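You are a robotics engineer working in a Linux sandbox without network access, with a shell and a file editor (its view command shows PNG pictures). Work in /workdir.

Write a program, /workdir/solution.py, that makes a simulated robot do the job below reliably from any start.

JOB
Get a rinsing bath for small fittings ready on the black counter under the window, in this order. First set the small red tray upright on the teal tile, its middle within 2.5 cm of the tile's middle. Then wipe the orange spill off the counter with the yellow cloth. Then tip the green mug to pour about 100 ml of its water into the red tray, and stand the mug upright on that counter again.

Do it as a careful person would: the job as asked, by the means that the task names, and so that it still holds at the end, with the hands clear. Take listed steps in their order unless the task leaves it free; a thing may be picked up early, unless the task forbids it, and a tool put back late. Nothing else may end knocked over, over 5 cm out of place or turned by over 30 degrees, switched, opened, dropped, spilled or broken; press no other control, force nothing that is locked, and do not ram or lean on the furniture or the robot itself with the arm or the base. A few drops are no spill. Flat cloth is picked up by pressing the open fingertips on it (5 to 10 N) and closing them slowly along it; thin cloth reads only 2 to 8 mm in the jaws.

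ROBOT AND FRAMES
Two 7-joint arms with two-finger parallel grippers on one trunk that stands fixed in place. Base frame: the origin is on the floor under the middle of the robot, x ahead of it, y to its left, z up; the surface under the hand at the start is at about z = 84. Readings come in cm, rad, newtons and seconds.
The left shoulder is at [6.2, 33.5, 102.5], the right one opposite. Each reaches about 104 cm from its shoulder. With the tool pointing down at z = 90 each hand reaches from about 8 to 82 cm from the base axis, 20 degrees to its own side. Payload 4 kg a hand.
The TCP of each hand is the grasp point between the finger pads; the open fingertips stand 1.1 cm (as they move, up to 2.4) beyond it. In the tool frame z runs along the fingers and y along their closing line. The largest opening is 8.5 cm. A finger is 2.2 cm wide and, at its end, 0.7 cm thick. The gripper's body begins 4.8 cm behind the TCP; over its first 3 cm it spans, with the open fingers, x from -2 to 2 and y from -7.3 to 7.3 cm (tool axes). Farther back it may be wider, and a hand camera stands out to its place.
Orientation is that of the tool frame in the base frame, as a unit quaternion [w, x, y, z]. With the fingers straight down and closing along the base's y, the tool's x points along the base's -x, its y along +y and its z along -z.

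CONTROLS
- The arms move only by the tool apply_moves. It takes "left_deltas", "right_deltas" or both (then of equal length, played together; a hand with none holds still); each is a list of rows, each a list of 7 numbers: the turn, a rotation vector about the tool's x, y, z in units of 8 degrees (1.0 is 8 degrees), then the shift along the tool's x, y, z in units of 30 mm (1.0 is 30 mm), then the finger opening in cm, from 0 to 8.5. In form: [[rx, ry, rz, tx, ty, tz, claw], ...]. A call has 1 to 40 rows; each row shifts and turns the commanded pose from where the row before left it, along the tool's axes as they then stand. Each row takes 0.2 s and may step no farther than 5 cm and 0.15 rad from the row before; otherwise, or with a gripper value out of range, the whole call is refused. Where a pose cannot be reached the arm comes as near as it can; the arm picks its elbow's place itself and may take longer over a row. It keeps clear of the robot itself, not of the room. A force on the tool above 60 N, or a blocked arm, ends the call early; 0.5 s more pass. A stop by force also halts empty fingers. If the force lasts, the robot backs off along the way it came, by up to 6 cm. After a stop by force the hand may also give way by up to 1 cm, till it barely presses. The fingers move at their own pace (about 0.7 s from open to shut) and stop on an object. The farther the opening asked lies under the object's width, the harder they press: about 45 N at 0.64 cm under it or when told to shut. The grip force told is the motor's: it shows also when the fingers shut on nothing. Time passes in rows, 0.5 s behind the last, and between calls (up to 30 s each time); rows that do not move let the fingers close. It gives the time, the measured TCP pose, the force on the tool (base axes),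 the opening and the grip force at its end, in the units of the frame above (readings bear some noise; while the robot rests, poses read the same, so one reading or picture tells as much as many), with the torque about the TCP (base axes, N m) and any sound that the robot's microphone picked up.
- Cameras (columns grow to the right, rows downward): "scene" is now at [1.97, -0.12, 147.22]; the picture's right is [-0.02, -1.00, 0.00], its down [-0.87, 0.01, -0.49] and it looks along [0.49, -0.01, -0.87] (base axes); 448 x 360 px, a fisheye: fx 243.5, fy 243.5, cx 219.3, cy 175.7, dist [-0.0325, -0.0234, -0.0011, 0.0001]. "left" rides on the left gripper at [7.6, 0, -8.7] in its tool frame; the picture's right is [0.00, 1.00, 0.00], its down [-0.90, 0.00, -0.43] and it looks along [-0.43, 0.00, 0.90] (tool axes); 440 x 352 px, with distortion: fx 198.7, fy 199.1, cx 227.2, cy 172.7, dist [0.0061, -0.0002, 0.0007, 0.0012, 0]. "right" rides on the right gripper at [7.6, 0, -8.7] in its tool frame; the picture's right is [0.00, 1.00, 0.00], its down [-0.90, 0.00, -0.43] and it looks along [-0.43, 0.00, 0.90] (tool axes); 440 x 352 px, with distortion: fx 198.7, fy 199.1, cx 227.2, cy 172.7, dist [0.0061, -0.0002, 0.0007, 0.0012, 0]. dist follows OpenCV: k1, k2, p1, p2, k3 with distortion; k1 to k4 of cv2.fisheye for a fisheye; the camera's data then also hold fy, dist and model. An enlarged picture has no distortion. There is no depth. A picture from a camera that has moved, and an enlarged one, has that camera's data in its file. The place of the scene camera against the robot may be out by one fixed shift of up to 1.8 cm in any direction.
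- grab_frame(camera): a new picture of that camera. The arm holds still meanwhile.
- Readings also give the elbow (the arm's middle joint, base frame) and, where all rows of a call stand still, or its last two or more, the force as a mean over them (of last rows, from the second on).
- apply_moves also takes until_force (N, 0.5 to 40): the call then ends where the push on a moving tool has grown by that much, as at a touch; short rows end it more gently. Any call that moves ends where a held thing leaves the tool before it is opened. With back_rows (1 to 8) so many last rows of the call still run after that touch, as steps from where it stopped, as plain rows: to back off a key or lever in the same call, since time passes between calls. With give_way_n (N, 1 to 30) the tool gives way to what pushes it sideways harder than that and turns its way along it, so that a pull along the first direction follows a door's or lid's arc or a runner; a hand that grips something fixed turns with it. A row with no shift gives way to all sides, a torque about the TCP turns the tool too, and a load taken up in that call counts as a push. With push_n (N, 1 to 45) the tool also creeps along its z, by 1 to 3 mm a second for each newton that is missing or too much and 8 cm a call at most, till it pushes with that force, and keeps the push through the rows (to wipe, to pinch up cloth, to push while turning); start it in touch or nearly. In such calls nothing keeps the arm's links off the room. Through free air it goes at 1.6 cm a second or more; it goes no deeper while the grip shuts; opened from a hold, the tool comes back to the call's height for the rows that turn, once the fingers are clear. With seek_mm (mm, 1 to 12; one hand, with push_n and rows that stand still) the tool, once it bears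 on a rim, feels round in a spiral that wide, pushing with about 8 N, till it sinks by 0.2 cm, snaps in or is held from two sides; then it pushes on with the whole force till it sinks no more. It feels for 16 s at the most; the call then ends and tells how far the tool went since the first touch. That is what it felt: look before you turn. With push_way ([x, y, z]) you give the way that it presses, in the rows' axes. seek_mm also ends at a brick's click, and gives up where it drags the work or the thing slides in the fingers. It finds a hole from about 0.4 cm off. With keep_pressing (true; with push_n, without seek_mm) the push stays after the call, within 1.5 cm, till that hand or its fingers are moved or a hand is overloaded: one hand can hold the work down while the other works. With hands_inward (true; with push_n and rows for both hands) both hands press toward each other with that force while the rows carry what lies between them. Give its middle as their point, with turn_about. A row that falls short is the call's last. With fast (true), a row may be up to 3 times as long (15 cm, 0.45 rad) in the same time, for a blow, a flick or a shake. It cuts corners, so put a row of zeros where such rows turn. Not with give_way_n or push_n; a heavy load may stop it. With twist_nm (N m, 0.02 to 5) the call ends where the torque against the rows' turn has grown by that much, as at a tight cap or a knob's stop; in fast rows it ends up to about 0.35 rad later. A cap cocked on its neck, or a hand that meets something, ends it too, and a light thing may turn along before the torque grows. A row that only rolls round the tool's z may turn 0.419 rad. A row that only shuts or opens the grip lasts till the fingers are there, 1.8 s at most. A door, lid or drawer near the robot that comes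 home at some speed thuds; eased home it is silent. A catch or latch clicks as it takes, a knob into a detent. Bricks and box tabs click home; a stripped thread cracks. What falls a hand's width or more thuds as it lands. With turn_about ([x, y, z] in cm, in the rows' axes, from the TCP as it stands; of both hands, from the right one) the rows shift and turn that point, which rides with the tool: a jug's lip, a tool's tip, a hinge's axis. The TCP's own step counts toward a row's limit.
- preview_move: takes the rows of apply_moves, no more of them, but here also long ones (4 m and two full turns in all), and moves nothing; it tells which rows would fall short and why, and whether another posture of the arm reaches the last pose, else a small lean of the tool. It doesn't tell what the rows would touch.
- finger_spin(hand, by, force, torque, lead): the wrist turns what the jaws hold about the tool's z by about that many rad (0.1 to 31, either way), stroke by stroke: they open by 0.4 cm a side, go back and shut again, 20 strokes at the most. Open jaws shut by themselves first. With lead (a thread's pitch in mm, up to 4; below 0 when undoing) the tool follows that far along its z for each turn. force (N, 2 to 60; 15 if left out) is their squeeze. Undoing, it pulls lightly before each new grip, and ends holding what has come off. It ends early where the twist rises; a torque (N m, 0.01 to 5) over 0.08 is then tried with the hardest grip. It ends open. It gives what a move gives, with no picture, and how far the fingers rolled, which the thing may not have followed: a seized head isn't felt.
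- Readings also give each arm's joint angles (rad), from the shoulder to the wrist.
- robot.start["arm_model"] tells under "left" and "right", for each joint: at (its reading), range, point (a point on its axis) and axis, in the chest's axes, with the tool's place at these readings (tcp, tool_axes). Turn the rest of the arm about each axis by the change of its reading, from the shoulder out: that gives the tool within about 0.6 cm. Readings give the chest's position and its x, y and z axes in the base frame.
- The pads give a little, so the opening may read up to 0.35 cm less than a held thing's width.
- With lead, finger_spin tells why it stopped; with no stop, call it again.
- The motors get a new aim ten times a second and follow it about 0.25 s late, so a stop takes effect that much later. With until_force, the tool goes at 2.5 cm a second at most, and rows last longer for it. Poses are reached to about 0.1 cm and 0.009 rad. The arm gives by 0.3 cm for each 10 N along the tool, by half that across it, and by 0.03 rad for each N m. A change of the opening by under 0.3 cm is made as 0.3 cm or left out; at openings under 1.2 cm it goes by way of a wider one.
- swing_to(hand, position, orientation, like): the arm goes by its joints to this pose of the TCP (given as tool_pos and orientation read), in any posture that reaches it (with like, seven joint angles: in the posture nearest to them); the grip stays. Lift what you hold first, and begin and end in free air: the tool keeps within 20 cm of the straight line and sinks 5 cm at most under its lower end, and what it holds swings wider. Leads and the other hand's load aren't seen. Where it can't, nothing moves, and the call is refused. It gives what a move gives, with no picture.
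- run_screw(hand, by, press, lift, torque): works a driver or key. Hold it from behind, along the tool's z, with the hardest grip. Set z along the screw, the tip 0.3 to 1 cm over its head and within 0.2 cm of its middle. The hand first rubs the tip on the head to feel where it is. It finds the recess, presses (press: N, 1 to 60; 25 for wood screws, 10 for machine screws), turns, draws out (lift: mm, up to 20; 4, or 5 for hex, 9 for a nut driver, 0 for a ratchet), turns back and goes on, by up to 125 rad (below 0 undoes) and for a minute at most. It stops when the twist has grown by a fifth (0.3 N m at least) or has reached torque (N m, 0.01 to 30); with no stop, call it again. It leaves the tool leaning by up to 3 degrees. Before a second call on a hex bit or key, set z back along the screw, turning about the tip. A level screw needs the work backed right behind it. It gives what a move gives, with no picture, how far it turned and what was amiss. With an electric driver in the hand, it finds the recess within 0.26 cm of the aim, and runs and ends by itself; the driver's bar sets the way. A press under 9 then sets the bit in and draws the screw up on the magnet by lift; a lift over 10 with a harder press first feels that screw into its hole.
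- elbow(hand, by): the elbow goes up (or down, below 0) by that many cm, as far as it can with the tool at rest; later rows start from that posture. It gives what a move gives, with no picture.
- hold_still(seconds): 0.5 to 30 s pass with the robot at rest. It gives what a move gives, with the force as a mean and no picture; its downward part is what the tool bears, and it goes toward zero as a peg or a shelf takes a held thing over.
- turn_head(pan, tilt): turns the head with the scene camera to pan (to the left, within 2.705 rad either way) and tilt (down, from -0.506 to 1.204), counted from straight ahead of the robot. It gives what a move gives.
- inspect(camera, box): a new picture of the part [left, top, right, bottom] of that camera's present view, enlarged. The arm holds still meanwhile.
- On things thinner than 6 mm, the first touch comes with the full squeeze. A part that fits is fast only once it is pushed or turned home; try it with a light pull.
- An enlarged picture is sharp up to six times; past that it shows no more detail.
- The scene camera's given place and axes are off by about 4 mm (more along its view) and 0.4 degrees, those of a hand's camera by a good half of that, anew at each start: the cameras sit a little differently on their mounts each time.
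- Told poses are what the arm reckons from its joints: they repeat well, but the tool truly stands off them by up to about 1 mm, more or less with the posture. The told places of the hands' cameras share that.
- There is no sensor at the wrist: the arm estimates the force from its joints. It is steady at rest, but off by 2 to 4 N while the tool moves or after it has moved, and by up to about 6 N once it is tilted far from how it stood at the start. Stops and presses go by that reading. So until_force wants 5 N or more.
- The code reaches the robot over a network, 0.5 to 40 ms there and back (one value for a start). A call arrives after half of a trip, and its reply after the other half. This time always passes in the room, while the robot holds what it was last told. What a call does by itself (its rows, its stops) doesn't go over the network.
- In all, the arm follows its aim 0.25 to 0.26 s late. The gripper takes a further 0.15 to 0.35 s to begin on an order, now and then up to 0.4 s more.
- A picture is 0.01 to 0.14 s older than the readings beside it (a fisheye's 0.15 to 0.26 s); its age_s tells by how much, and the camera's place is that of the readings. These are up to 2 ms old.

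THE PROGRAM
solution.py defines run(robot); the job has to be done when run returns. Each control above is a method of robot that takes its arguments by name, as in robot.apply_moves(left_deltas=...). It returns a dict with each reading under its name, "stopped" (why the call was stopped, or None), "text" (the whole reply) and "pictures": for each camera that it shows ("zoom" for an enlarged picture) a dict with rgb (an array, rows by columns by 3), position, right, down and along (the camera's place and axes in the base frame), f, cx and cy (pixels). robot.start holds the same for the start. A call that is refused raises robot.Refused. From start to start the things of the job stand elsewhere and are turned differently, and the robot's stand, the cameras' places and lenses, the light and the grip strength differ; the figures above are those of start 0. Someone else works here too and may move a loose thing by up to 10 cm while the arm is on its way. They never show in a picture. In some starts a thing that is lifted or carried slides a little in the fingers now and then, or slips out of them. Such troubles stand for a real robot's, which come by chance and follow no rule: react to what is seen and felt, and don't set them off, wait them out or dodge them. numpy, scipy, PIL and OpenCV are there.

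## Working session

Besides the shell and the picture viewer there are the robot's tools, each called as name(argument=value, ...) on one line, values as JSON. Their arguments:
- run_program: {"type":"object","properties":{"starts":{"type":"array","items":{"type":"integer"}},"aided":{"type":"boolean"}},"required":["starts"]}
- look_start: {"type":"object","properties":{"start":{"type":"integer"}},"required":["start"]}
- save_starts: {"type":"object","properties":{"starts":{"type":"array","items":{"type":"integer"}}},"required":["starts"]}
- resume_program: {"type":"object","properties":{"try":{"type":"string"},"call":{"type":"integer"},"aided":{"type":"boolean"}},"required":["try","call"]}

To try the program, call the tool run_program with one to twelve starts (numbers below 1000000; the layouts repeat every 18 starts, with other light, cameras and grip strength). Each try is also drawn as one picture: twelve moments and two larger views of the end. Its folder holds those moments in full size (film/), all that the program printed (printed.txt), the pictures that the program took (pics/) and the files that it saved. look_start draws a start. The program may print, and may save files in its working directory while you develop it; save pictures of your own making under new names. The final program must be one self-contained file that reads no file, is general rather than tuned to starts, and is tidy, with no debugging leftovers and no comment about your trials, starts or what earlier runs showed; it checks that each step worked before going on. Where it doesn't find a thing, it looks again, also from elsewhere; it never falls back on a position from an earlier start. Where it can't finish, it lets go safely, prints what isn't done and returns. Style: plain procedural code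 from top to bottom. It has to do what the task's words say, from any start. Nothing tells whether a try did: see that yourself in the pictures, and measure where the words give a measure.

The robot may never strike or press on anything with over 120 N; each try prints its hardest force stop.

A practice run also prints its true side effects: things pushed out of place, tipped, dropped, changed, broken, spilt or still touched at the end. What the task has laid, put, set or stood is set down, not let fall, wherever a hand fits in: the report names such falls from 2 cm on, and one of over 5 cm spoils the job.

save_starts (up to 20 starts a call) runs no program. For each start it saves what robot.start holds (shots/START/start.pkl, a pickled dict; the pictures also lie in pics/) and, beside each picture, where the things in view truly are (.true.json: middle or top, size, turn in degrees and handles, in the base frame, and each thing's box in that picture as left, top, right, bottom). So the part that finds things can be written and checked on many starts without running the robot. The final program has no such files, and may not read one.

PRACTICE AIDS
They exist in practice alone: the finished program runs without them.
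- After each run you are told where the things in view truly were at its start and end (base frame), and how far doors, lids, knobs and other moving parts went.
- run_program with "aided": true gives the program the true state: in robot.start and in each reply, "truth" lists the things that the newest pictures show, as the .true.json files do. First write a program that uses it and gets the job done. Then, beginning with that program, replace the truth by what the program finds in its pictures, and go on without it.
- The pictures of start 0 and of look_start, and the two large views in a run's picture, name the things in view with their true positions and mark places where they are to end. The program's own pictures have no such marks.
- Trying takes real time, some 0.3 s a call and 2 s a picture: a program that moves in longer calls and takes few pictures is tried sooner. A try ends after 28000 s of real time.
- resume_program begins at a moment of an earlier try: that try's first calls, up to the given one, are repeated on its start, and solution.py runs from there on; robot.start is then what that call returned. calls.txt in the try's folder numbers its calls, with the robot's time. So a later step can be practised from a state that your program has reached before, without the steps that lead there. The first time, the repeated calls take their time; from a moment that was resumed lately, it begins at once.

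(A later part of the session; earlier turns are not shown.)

View /workdir/viz/m_scene0.png

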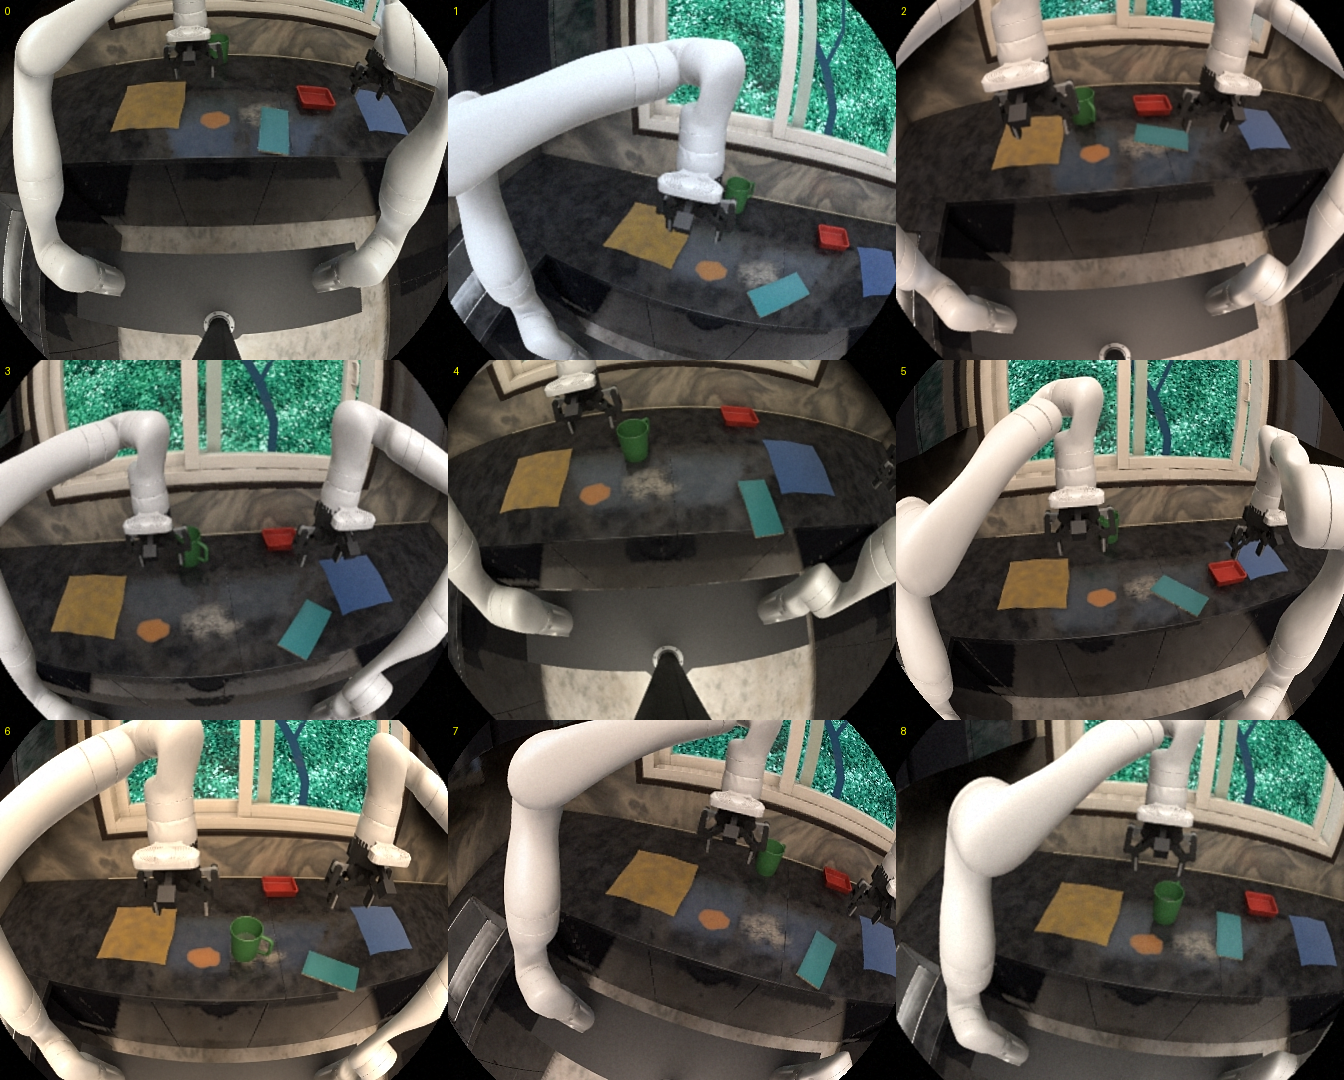

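View /workdir/viz/m_scene1.png

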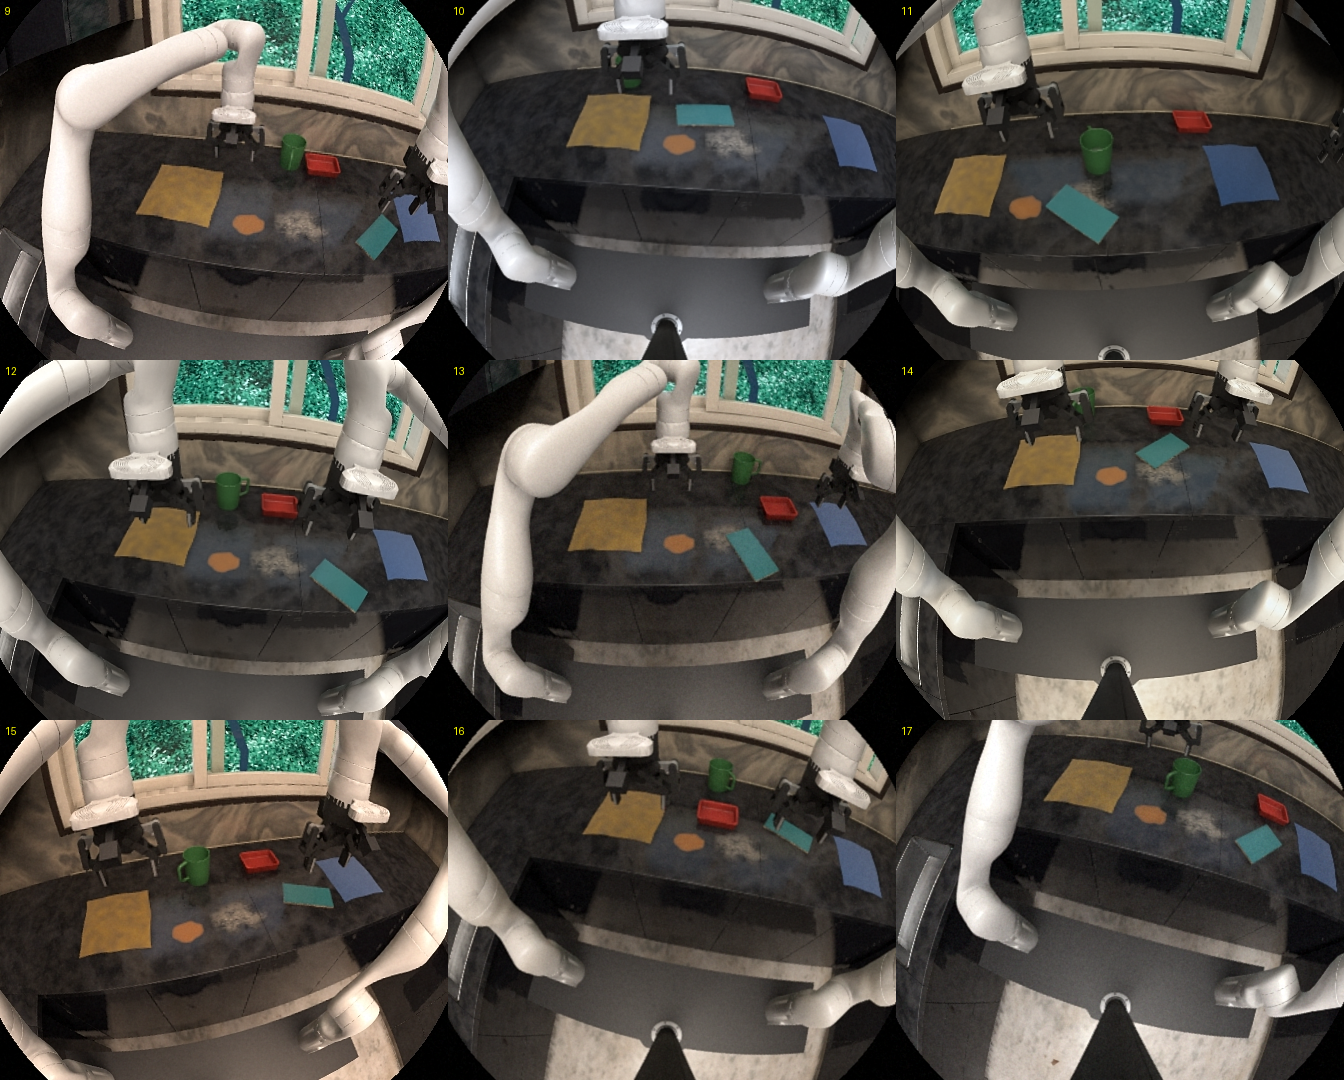

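View /workdir/viz/m_left0.png

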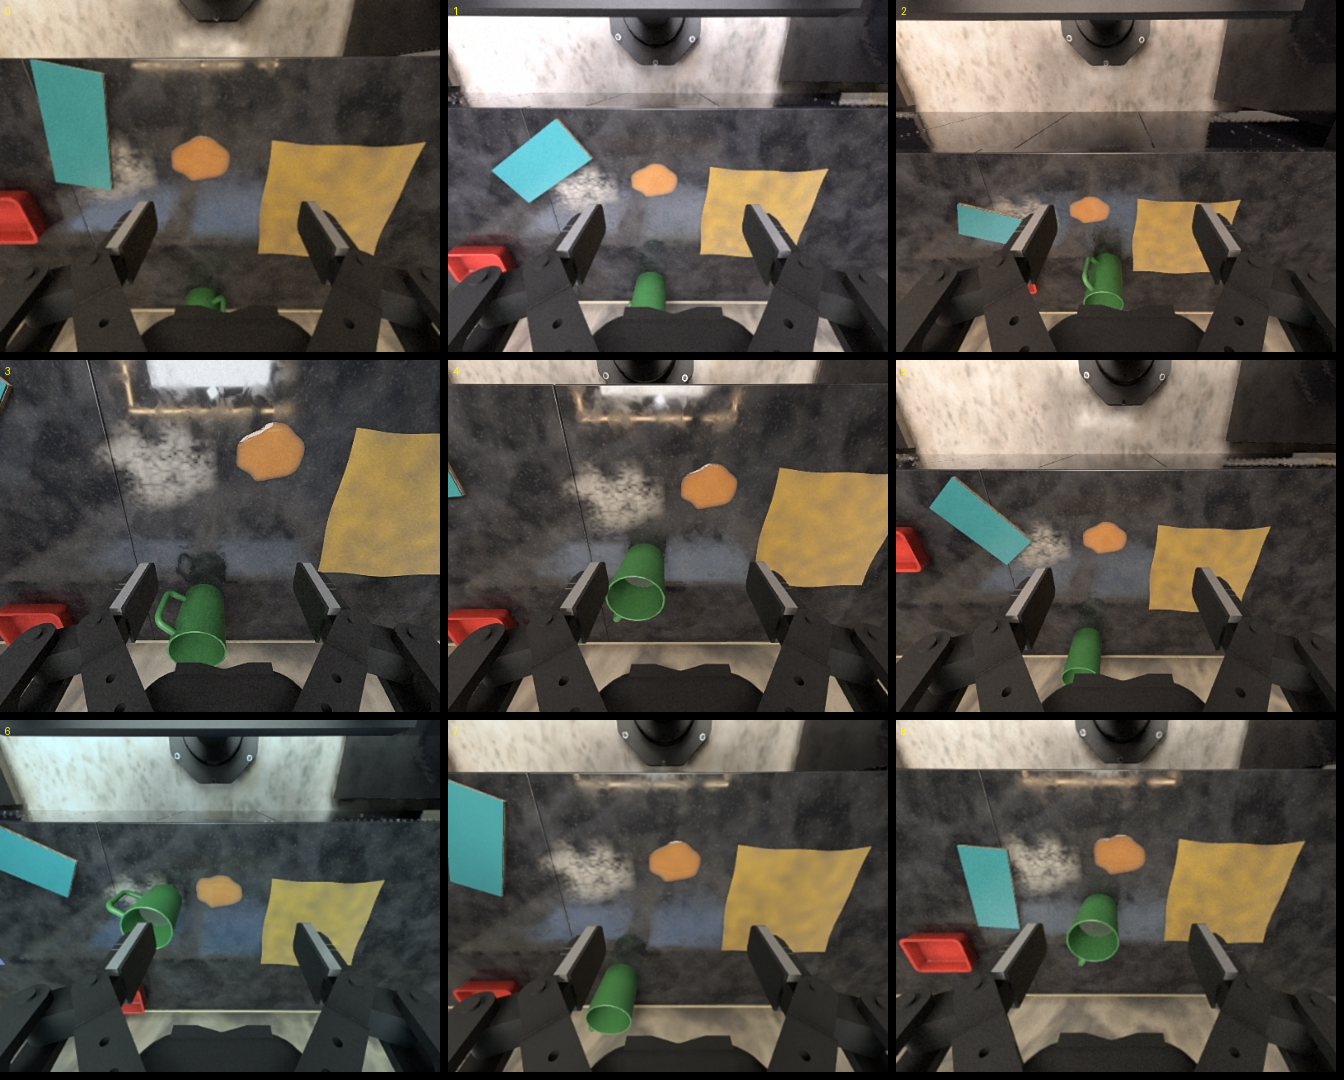

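```bash
mkdir -p /workdir/dev && cd /workdir/dev && cat > base.py <<'EOF'
import numpy as np, cv2, pickle, json
from scipy.spatial.transform import Rotation as Rot

def unit(v):
    v=np.asarray(v,float); return v/np.linalg.norm(v)
def rot(v): return Rot.from_rotvec(v).as_matrix()
def rotvec(R): return Rot.from_matrix(R).as_rotvec()
def q2R(q): return Rot.from_quat([q[1],q[2],q[3],q[0]]).as_matrix()
def R2q(R):
    x,y,z,w=Rot.from_matrix(R).as_quat(); return [float(w),float(x),float(y),float(z)]
DOWN=np.diag([-1.,1.,-1.])
def pose(rep,h): return np.array(rep[h+'_tool_pos'],float),q2R(rep[h+'_orientation'])
def rows_to(p,R,p1,R1,claw,step=3.0,turn=0.12):
    n=max(1,int(np.ceil(max(np.linalg.norm(p1-p)/step,np.linalg.norm(rotvec(R.T@R1))/turn))))
    w=rotvec(R.T@R1)/n; d=(p1-p)/n; rows=[]
    for i in range(n):
        rows.append([*map(float,w/np.radians(8)),*map(float,R.T@d/3),float(claw)]); R=R@rot(w)
    return rows
class S: pass
def go(robot,h,p1,R1,claw,step=3.0,turn=0.12,**kw):
    p,R=pose(S.rep,h)
    rows=rows_to(p,R,np.array(p1,float),R1,claw,step,turn)
    for i in range(0,len(rows),40):
        S.rep=robot.apply_moves(**{h+'_deltas':rows[i:i+40]},**kw)
        if S.rep['stopped']: print('stopped',S.rep['stopped']); break
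    return S.rep
def brief(rep,h):
    print(rep['clock'],h,rep[h+'_tool_pos'],rep[h+'_orientation'],'F',rep[h+'_contact_force'],'T',rep[h+'_ft_torque'],'w',rep[h+'_gripper_width'],rep[h+'_gripper_force'],rep['stopped'])
def keep(name,rep):
    pickle.dump(dict(rep),open(name+'.pkl','wb'))
def thing(rep,name):
    t=rep['truth']
    if isinstance(t,dict): t=t.get('things',t)
    for o in t:
        if o['name']==name: return o
EOF
cat > p1.py <<'EOF'
def run(robot):
    S.rep=robot.start
    print(robot.start['truth'])
    m=np.array([62.9,5.7,84.])
    # camera straight down above the mug
    Rc=rot([0,np.radians(25.4),0])@DOWN
    cam=np.array([7.6,0,-8.7])
    r=go(robot,'left',m+[0,0,34]-Rc@cam,Rc,8.5); print(r['text']); print(r.keys(), r['pictures'].keys()); keep('a0',r)
    r=robot.inspect(camera='left',box=[150,100,310,250]); print(r['text']); keep('a1',r)
    print({k:(v if k!='rgb' else v.shape) for k,v in r['pictures']['zoom'].items()})
    r=go(robot,'left',m+[-3,0,22],DOWN,8.5); keep('a2',r)
    r=robot.inspect(camera='left',box=[140,80,320,260]); keep('a3',r)
    # side view
    Rs=rot([0,0,np.radians(-40)])@rot([0,np.radians(-50),0])@DOWN
    r=go(robot,'left',m+[-12,12,22],Rs,8.5); keep('a4',r); brief(r,'left')
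    r=go(robot,'left',m+[-12,12,14],Rs,8.5); keep('a5',r); brief(r,'left')
    r=robot.turn_head(pan=0.05,tilt=0.75); print(r['text']); keep('a6',r)
    r=robot.inspect(camera='scene',box=[170,120,260,200]); keep('a7',r)
    t=np.array([80.1,-35.2,84])
    r=go(robot,'right',t+[-12,0,16],rot([0,np.radians(-15),0])@DOWN,8.5); keep('a8',r); brief(r,'right')
    r=robot.inspect(camera='right',box=[140,120,320,280]); keep('a9',r)
    print(robot.preview_move(right_deltas=[[0,0,0,-12,0,0,8.5]])['text'])
EOF
cat base.py p1.py > ../solution.py
```

```text
(no output)
```

run_program(starts=[4], aided=true)

```text
start 4: the program ran to its end; ended at 14 s after 11 calls; force stops 0; side effects: none; picture: runs/003_start4/film.png
truly, at the start (base frame, cm): tag tray middle [80.1, -35.2, 85.7], turned -90.0 degrees; wall tile middle [36.7, -31.8, 84.4], turned -176.0 degrees; polishing cloth middle [55.1, 44.9, 84.1], its own corners [[41.8, 58.5, 84.1], [41.4, 32.5, 84.1], [67.7, 31.7, 84.1], [68.1, 57.8, 84.1]], 100% lying open; mug middle [62.9, 5.7, 90.0], turned 146.0 degrees; window counter top [58.0, -5.0, 84.0], turned -90.0 degrees; counter cloth middle [55.1, -55.2, 84.1], its own corners [[41.8, -41.5, 84.1], [41.4, -67.5, 84.1], [67.7, -68.3, 84.1], [68.0, -42.2, 84.1]], 100% lying open
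truly, at the end (base frame, cm): tag tray middle [80.1, -35.2, 85.7], turned -90.0 degrees; wall tile middle [36.7, -31.8, 84.4], turned -176.0 degrees; polishing cloth middle [55.1, 44.9, 84.1], its own corners [[41.8, 58.5, 84.1], [41.4, 32.5, 84.1], [67.7, 31.7, 84.1], [68.1, 57.8, 84.1]], 100% lying open; mug middle [62.9, 5.7, 90.0], turned 146.0 degrees; window counter top [58.0, -5.0, 84.0], turned -90.0 degrees; counter cloth middle [55.1, -55.2, 84.1], its own corners [[41.8, -41.5, 84.1], [41.4, -67.5, 84.1], [67.7, -68.3, 84.1], [68.0, -42.2, 84.1]], 100% lying open
8.53
right_gripper_force: 0.0
right_joint angles: [-0.909, 0.075, 0.014, 1.508, -0.002, 1.557, -2.218]
right_elbow: [7.48, -35.79, 144.4]
left joints allow a turn about the tool's z of: [0.349, -5.76]
chest position: [-0.01, 0.0, 102.46]
chest axes: [[1.0, 0.0, 0.0], [0.0, 1.0, 0.0], [0.0, 0.0, 1.0]]
head pan, tilt: [-0.061, 1.147]
dict_keys(['stopped', 'text', 'clock', 'left_tool_pos', 'left_orientation', 'left_contact_force', 'left_ft_torque', 'left_gripper_width', 'left_gripper_force', 'left_joint angles', 'left_elbow', 'left hand out of reach, approached as far as the arm can', 'right_tool_pos', 'right_orientation', 'right_contact_force', 'right_ft_torque', 'right_gripper_width', 'right_gripper_force', 'right_joint angles', 'right_elbow', "left joints allow a turn about the tool's z of", 'chest position', 'chest axes', 'head pan, tilt', 'truth', 'pictures']) dict_keys([])
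2.35 times; it has an f, cx and cy of its own
{'position': array([ 49.97,   9.62, 119.76]), 'right': array([ 9.e-04,  1.e+00, -6.e-04]), 'down': array([ 9.761e-01, -8.000e-04,  2.175e-01]), 'along': array([ 2.175e-01, -8.000e-04, -9.761e-01]), 'f': 466.1, 'cx': 213.6, 'cy': 170.1, 'age_s': 0.126, 'rgb': (351, 440, 3)}
6.5 left [50.88, 17.63, 106.07] [0.401, 0.312, 0.849, -0.144] F [-2.4, -1.9, -1.1] T [0.38, -0.1, 0.6] w 8.53 0.1 None
7.7 left [50.94, 17.73, 97.91] [0.396, 0.309, 0.852, -0.145] F [-1.5, -2.2, 0.0] T [0.25, -0.1, 0.59] w 8.53 0.1 None
clock: 9.0
left_tool_pos: [50.94, 17.73, 97.92]
left_orientation: [0.395, 0.31, 0.853, -0.144]
left_contact_force: [-1.4, -2.6, 0.3]
left_ft_torque: [0.29, -0.06, 0.61]
left_gripper_width: 8.53
left_gripper_force: 0.0
left_joint angles: [-0.848, 0.415, -1.08, 2.295, 0.88, -0.15, 2.871]
left_elbow: [16.22, 45.9, 141.2]
right_tool_pos: [27.06, -60.51, 113.06]
right_orientation: [0.0, 0.0, 1.0, 0.0]
right_contact_force: [-0.9, -1.1, -2.0]
right_ft_torque: [0.08, -0.07, 0.09]
right_gripper_width: 8.53
right_gripper_force: 0.0
right_joint angles: [-0.909, 0.075, 0.014, 1.508, -0.002, 1.557, -2.218]
right_elbow: [7.48, -35.9, 144.39]
chest position: [-0.01, 0.0, 102.46]
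chest axes: [[1.0, 0.0, 0.0], [0.0, 1.0, 0.0], [0.0, 0.0, 1.0]]
head pan, tilt: [0.049, 0.75]
13.7 right [68.09, -35.28, 99.99] [0.13, -0.002, 0.992, 0.001] F [-0.7, 1.3, 1.1] T [-0.18, 0.03, -0.08] w 8.53 0.1 None
right hand would fall short: row 1 (row 1: joint 7 at its end (1 is at the shoulder); short by 23.1 cm and 0.0 rad; no clear posture reaches the last pose from here)
```

```bash
cd /workdir/runs/003_start4; ls . pics; cat calls.txt | cut -c1-200; head -c 3500 printed.txt | tail -c 2300; python3 -c "
from PIL import Image
import glob
fs=sorted(glob.glob('pics/*.png')); print(fs)
W=Image.new('RGB',(448*3,360*((len(fs)+2)//3)))
for k,f in enumerate(fs): W.paste(Image.open(f),(448*(k%3),360*(k//3)))
W.save('/workdir/viz/t.png')"
```

```text
.:
a0.pkl
a1.pkl
a2.pkl
a3.pkl
a4.pkl
a5.pkl
a6.pkl
a7.pkl
a8.pkl
a9.pkl
calls.txt
film
film.png
pics
printed.txt
solution.py

pics:
000_left.json
000_left.png
000_right.json
000_right.png
000_scene.json
000_scene.png
002_zoom.json
002_zoom.png
004_zoom.json
004_zoom.png
009_zoom.json
009_zoom.png
012_zoom.json
012_zoom.png
1 2.3 s apply_moves
2 2.3 s inspect
3 3.5 s apply_moves
4 3.5 s inspect
5 6.5 s apply_moves
6 7.7 s apply_moves
7 9.0 s turn_head
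8 9.0 s inspect
9 13.7 s apply_moves
10 13.7 s inspect
11 13.8 s preview_move
que: [-0.08, -0.04, 0.04]
left_gripper_width: 8.53
left_gripper_force: 0.2
left_joint angles: [0.356, 0.827, -0.155, 0.469, 0.014, 2.054, 2.674]
left_elbow: [35.2, 22.7, 130.99]
left hand out of reach, approached as far as the arm can: row 5 (row 5: joint 6 at its end (1 is at the shoulder); short by 0.9 cm and 0.017 rad)
right_tool_pos: [27.04, -60.51, 113.07]
right_orientation: [0.0, 0.0, 1.0, 0.0]
right_contact_force: [-0.9, 0.1, -1.8]
right_ft_torque: [0.03, -0.01, 0.1]
right_gripper_width: 8.53
right_gripper_force: 0.0
right_joint angles: [-0.909, 0.075, 0.014, 1.508, -0.002, 1.557, -2.218]
right_elbow: [7.48, -35.79, 144.4]
left joints allow a turn about the tool's z of: [0.349, -5.76]
chest position: [-0.01, 0.0, 102.46]
chest axes: [[1.0, 0.0, 0.0], [0.0, 1.0, 0.0], [0.0, 0.0, 1.0]]
head pan, tilt: [-0.061, 1.147]
dict_keys(['stopped', 'text', 'clock', 'left_tool_pos', 'left_orientation', 'left_contact_force', 'left_ft_torque', 'left_gripper_width', 'left_gripper_force', 'left_joint angles', 'left_elbow', 'left hand out of reach, approached as far as the arm can', 'right_tool_pos', 'right_orientation', 'right_contact_force', 'right_ft_torque', 'right_gripper_width', 'right_gripper_force', 'right_joint angles', 'right_elbow', "left joints allow a turn about the tool's z of", 'chest position', 'chest axes', 'head pan, tilt', 'truth', 'pictures']) dict_keys([])
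2.35 times; it has an f, cx and cy of its own
{'position': array([ 49.97,   9.62, 119.76]), 'right': array([ 9.e-04,  1.e+00, -6.e-04]), 'down': array([ 9.761e-01, -8.000e-04,  2.175e-01]), 'along': array([ 2.175e-01, -8.000e-04, -9.761e-01]), 'f': 466.1, 'cx': 213.6, 'cy': 170.1, 'age_s': 0.126, 'rgb': (351, 440, 3)}
6.5 left [50.88, 17.63, 106.07] [0.401, 0.312, 0.849, -0.144] F [-2.4, -1.9, -1.1] T [0.38, -0.1, 0.6] w 8.53 0.1 None
7.7 left [50.94, 17.73, 97.91] [0.396, 0.309, 0.852, -0.145] F [-1.5, -2.2, 0.0] T [0.25, -0.1, 0.59] w 8.53 0.1 None
clock: 9.0
left_tool_pos: [50.94, 17.73, 97.92]
left_orientation: [0.395, 0.31, 0.853, -0.144]
left_contact_force: [-1.4, -2.6, 0.3]
left_ft_torque: [0.29, -0.06, 0.61]
left_gripper_width: 8.53
left_gripper_force: 0.0
left_joint angles: [-0.848, 0.415, -1.08, 2.295, 0.88, -0.15, 2.871]
left_elbow: [16.22, 45.9, 141.2]
right_tool_pos: [27.06, -60.51, 11['pics/000_left.png', 'pics/000_right.png', 'pics/000_scene.png', 'pics/002_zoom.png', 'pics/004_zoom.png', 'pics/009_zoom.png', 'pics/012_zoom.png']
```

View /workdir/runs/003_start4/film.png

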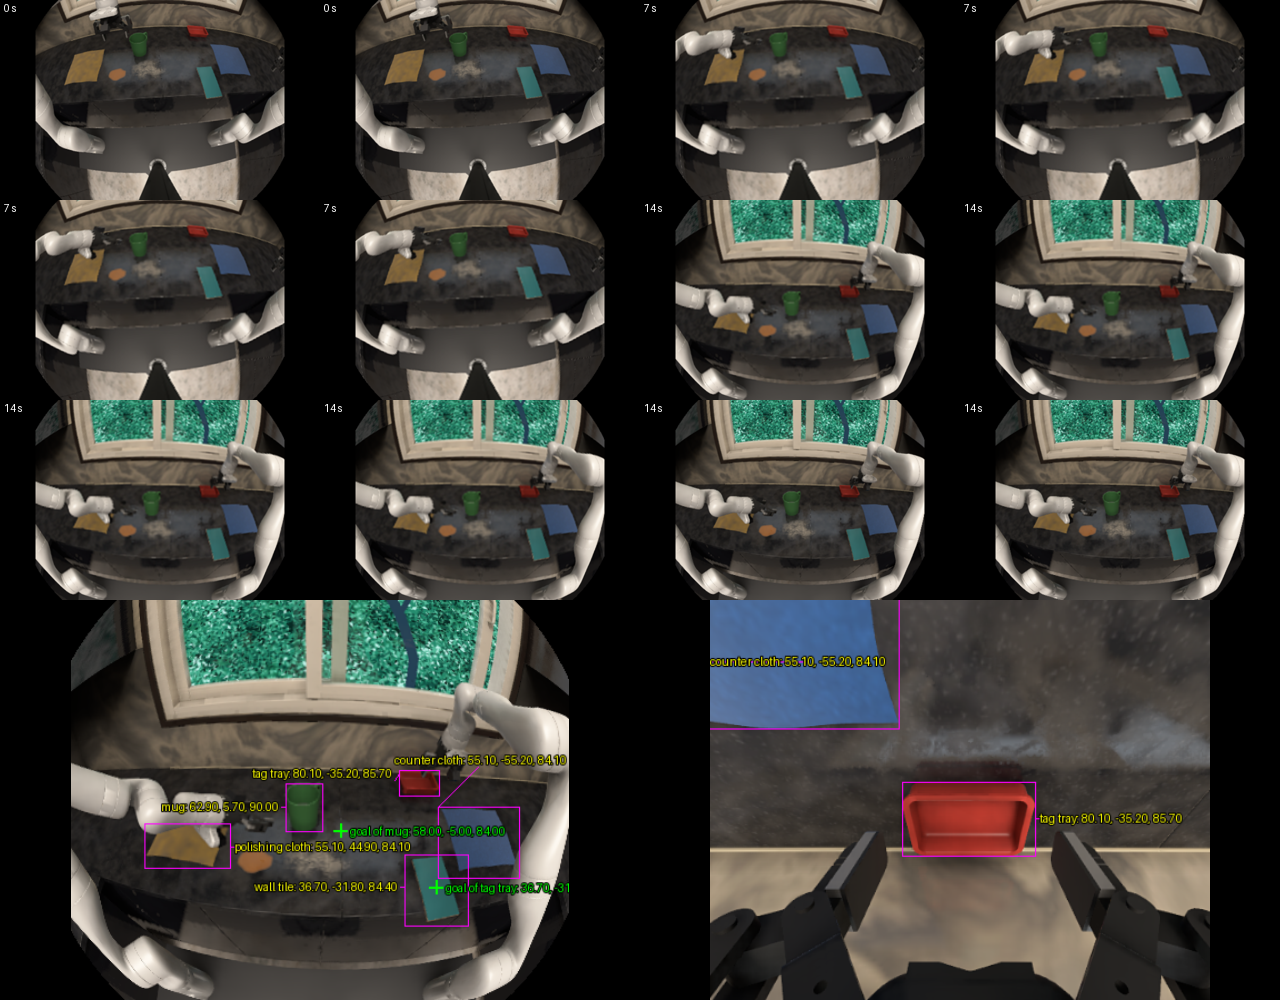

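View /workdir/viz/t.png

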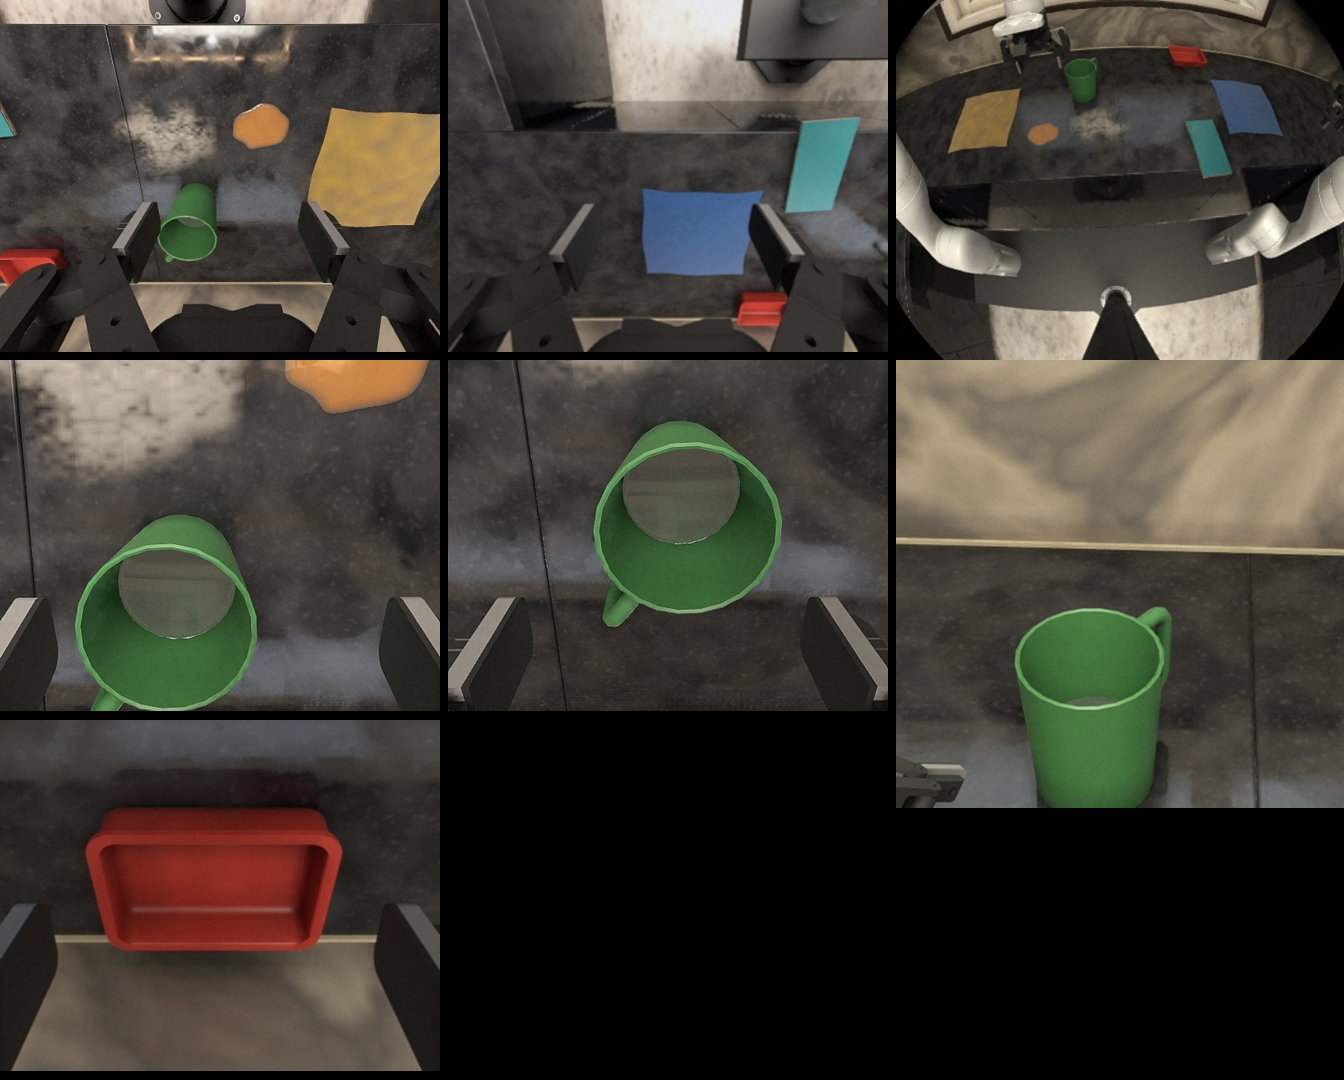

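```bash
cd /workdir/dev && cat > cam.py <<'EOF'
import numpy as np, cv2, pickle, json
def project(pic,P):
    P=np.asarray(P,float)
    d=P-pic['position']; x=d@pic['right']; y=d@pic['down']; z=d@pic['along']
    model=pic.get('model'); k=pic.get('dist')
    if model=='fisheye':
        r=np.hypot(x,y)+1e-9; t=np.arctan2(r,z); t2=t*t
        s=t*(1+t2*(k[0]+t2*(k[1]+t2*(k[2]+t2*k[3]))))/r
        a,b=x*s,y*s
    else:
        z=np.maximum(z,1e-3); a,b=x/z,y/z
        if model=='radial':
            r2=np.minimum(a*a+b*b,4); g=1+r2*(k[0]+r2*(k[1]+r2*k[4]))
            a,b=a*g+2*k[2]*a*b+k[3]*(r2+2*a*a), b*g+k[2]*(r2+2*b*b)+2*k[3]*a*b
    return np.stack([pic['cx']+pic['f']*a,pic['cy']+pic.get('fy',pic['f'])*b],-1)
def loadpic(path):
    j=json.load(open(path+'.json'))
    for k in ('position','right','down','along','dist'):
        if k in j: j[k]=np.array(j[k],float)
    j['rgb']=cv2.imread(path+'.png')[:,:,::-1].copy(); return j
def circle(c,r,z,n=90):
    a=np.linspace(0,2*np.pi,n); return np.c_[c[0]+r*np.cos(a),c[1]+r*np.sin(a),np.full(n,z)]
def overlay(pic,curves,s=2):
    im=cv2.resize(pic['rgb'],None,fx=s,fy=s,interpolation=cv2.INTER_CUBIC)
    for c,col in curves:
        uv=(project(pic,c)+0.5)*s-0.5
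        cv2.polylines(im,[np.round(uv*16).astype(np.int32)],False,col,1,cv2.LINE_AA,4)
    return im
def save(path,im): cv2.imwrite(path,im[:,:,::-1])
EOF
cat ../runs/003_start4/pics/009_zoom.json; echo; cat ../runs/003_start4/pics/004_zoom.json; echo; head -c 1200 ../runs/003_start4/printed.txt
python3 -c "
from cam import *
ims=[]
for n in ['002','004','009']:
    p=loadpic('../runs/003_start4/pics/%s_zoom'%n); c=[62.9,5.7]
    im=overlay(p,[(circle(c,5,96),(255,0,0)),(circle(c,4.2,84),(255,255,0)),(circle(c,4.2,88),(0,255,255))])
    ims.append(im[:702,:880] if n!='009' else im[-702:,:880])
p=loadpic('../runs/003_start4/pics/012_zoom')
def rect(c,a,b,z): return np.array([[c[0]+i*a,c[1]+j*b,z] for i,j in [(-1,-1),(-1,1),(1,1),(1,-1),(-1,-1)]])
c=[80.1,-35.2]
ims.append(overlay(p,[(rect(c,5,7,87.5),(255,255,0)),(rect(c,4,6,84),(0,255,255))])[:702,:880])
save('../viz/t.png',np.vstack([np.hstack(ims[:2]),np.hstack(ims[2:])]))
"
```

```text
{"position": [4.08, 0.48, 149.86], "right": [0.0496, -0.9988, 0.0], "down": [-0.6815, -0.0338, -0.731], "along": [0.7301, 0.0362, -0.6824], "f": 1172.6, "cx": 246.0, "cy": 303.2, "age_s": 0.211}
{"position": [52.26, 5.78, 114.73], "right": [0.0008, 1.0, -0.0024], "down": [0.9044, 0.0004, 0.4268], "along": [0.4268, -0.0025, -0.9044], "f": 388.3, "cx": 214.7, "cy": 180.8, "age_s": 0.094}
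[{'name': 'tag tray', 'centre': [80.1, -35.2, 85.7], 'size': [14.0, 10.0, 3.5], 'yaw': -90.0, 'tilt': 0, 'foot_top_z': [84.0, 87.5]}, {'name': 'wall tile', 'centre': [36.7, -31.8, 84.4], 'size': [20.0, 10.0, 0.9], 'yaw': -176.0, 'tilt': 0, 'foot_top_z': [84.0, 84.9]}, {'name': 'polishing cloth', 'centre': [55.1, 44.9, 84.1], 'corners': [[67.7, 31.7, 84.1], [68.1, 57.8, 84.1], [41.8, 58.5, 84.1], [41.4, 32.5, 84.1]], 'top_z': 84.3, 'own_corners': [[41.8, 58.5, 84.1], [41.4, 32.5, 84.1], [67.7, 31.7, 84.1], [68.1, 57.8, 84.1]], 'lies_open': 1.0}, {'name': 'mug', 'centre': [62.9, 5.7, 90.0], 'size': [14.3, 10.0, 12.0], 'yaw': 146.0, 'tilt': 0, 'foot_top_z': [84.0, 96.0]}, {'name': 'window counter', 'top': [58.0, -5.0, 84.0], 'size': [160.0, 52.0], 'yaw': -90.0}, {'name': 'counter cloth', 'centre': [55.1, -55.2, 84.1], 'corners': [[67.7, -68.3, 84.1], [68.0, -42.2, 84.1], [41.8, -41.5, 84.1], [41.4, -67.5, 84.1]], 'top_z': 84.1, 'own_corners': [[41.8, -41.5, 84.1], [41.4, -67.5, 84.1], [67.7, -68.3, 84.1], [68.0, -42.2, 84.1]], 'lies_open': 1.0}]
clock: 2.3
left_tool_pos: [55.41, 9.62, 109.58]
left_orientation: [-0.113, 0.0, 0.994, 0.0]
left_contact_force: [-0.3, 0.1, -1.1]
left_ft_tor
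```

View /workdir/viz/t.png

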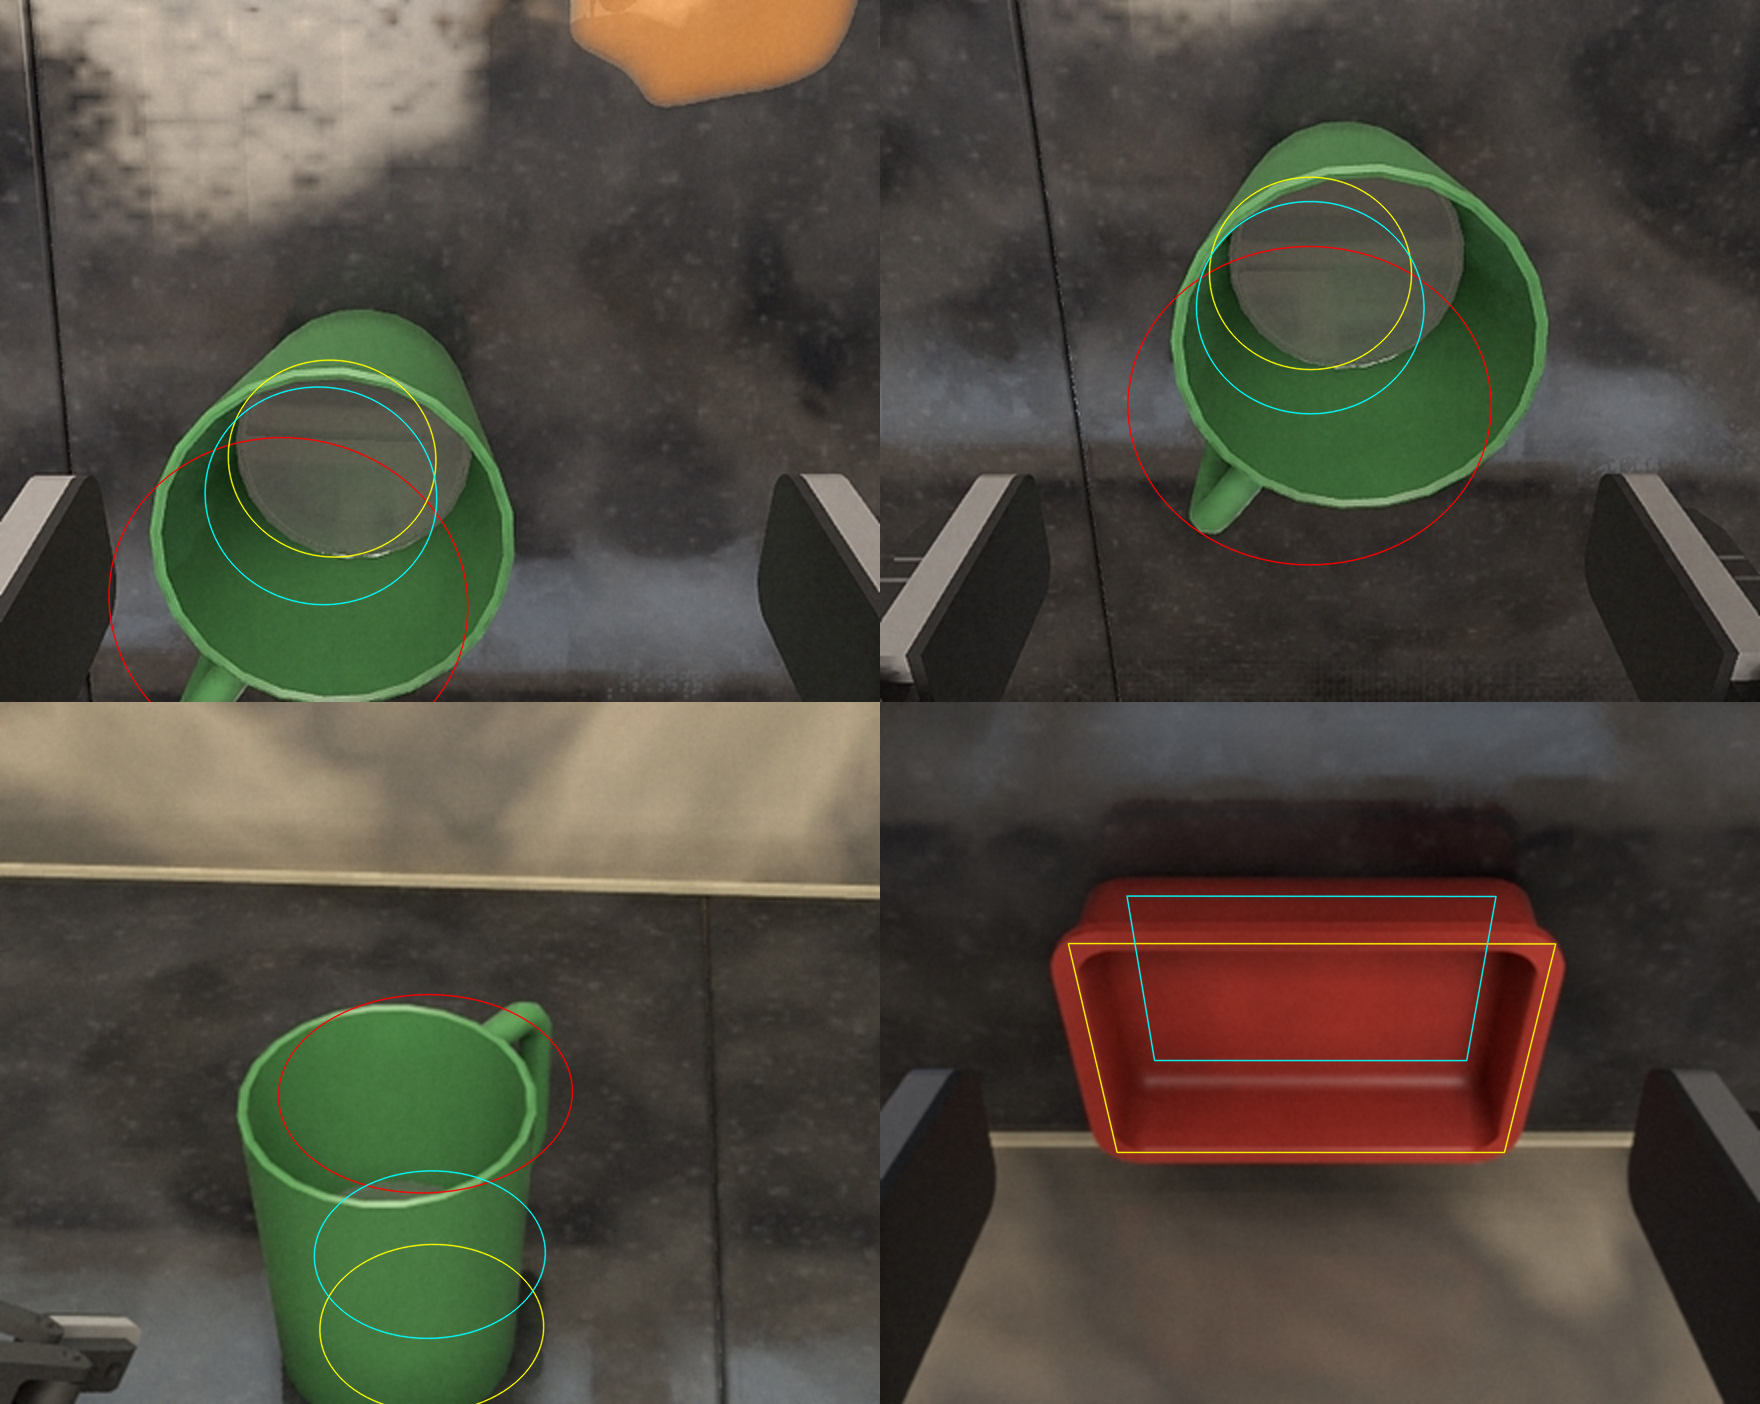

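```bash
cd /workdir/dev && cat > t1.py <<'EOF'
from cam import *
def topdown(pic,x0,x1,y0,y1,z,res):
    xs=np.arange(x1,x0,-res); ys=np.arange(y1,y0,-res)
    X,Y=np.meshgrid(xs,ys,indexing='ij')
    uv=project(pic,np.stack([X,Y,np.full_like(X,z)],-1)).astype(np.float32)
    return cv2.remap(pic['rgb'],uv[...,0],uv[...,1],cv2.INTER_LINEAR),X,Y
if __name__=='__main__':
  ims=[]
  for i in range(18):
    s=pickle.load(open(f'../shots/{i}/start.pkl','rb'))
    t=json.load(open(f'../shots/{i}/pics/000_scene.true.json'))['things']
    c=[o for o in t if o['name']=='window counter'][0]['top']
    im,X,Y=topdown(s['pictures']['scene'],c[0]-40,c[0]+45,c[1]-90,c[1]+110,84,0.4)
    hsv=cv2.cvtColor(im,cv2.COLOR_RGB2HSV)
    m=((hsv[...,0]>7)&(hsv[...,0]<16)&(hsv[...,1]>130)&(hsv[...,2]>80)&(np.abs(Y-c[1]-27)<8)&(np.abs(X-c[0]+12)<12))
    print(i,c,'spill rel',round(X[m].mean()-c[0],1),round(Y[m].mean()-c[1],1),'area',round(m.sum()*.16))
    if i in (0,3,6,10,11,16): ims.append(im)
  save('../viz/t.png',np.vstack([np.hstack(ims[k:k+2]) for k in (0,2,4)]))
EOF
python3 t1.py
```

```text
0 [73.0, -25.0, 84.0] spill rel -12.0 25.6 area 38
1 [63.0, -20.0, 84.0] spill rel -12.4 26.1 area 1
2 [73.0, -25.0, 84.0] spill rel -11.6 24.9 area 52
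3 [53.0, -10.0, 84.0] spill rel -12.2 25.9 area 51
4 [58.0, -5.0, 84.0] spill rel -12.4 25.5 area 45
5 [73.0, -30.0, 84.0] spill rel -11.8 25.2 area 49
6 [63.0, -20.0, 84.0] spill rel -12.4 25.4 area 57
7 [63.0, -20.0, 84.0] spill rel -12.7 25.2 area 47
8 [63.0, -25.0, 84.0] spill rel -12.7 25.6 area 49
9 [63.0, -25.0, 84.0] spill rel -11.5 24.8 area 50
10 [63.0, -25.0, 84.0] spill rel -11.9 25.3 area 26
11 [53.0, 0.0, 84.0] spill rel -12.2 26.2 area 59
12 [63.0, -20.0, 84.0] spill rel -11.5 25.5 area 46
13 [68.0, -30.0, 84.0] spill rel -12.2 25.2 area 48
14 [68.0, -25.0, 84.0] spill rel -12.2 25.1 area 45
15 [63.0, -30.0, 84.0] spill rel -11.1 25.5 area 57
16 [68.0, -20.0, 84.0] spill rel -12.0 25.6 area 51
17 [68.0, -20.0, 84.0] spill rel -12.8 25.4 area 47
```

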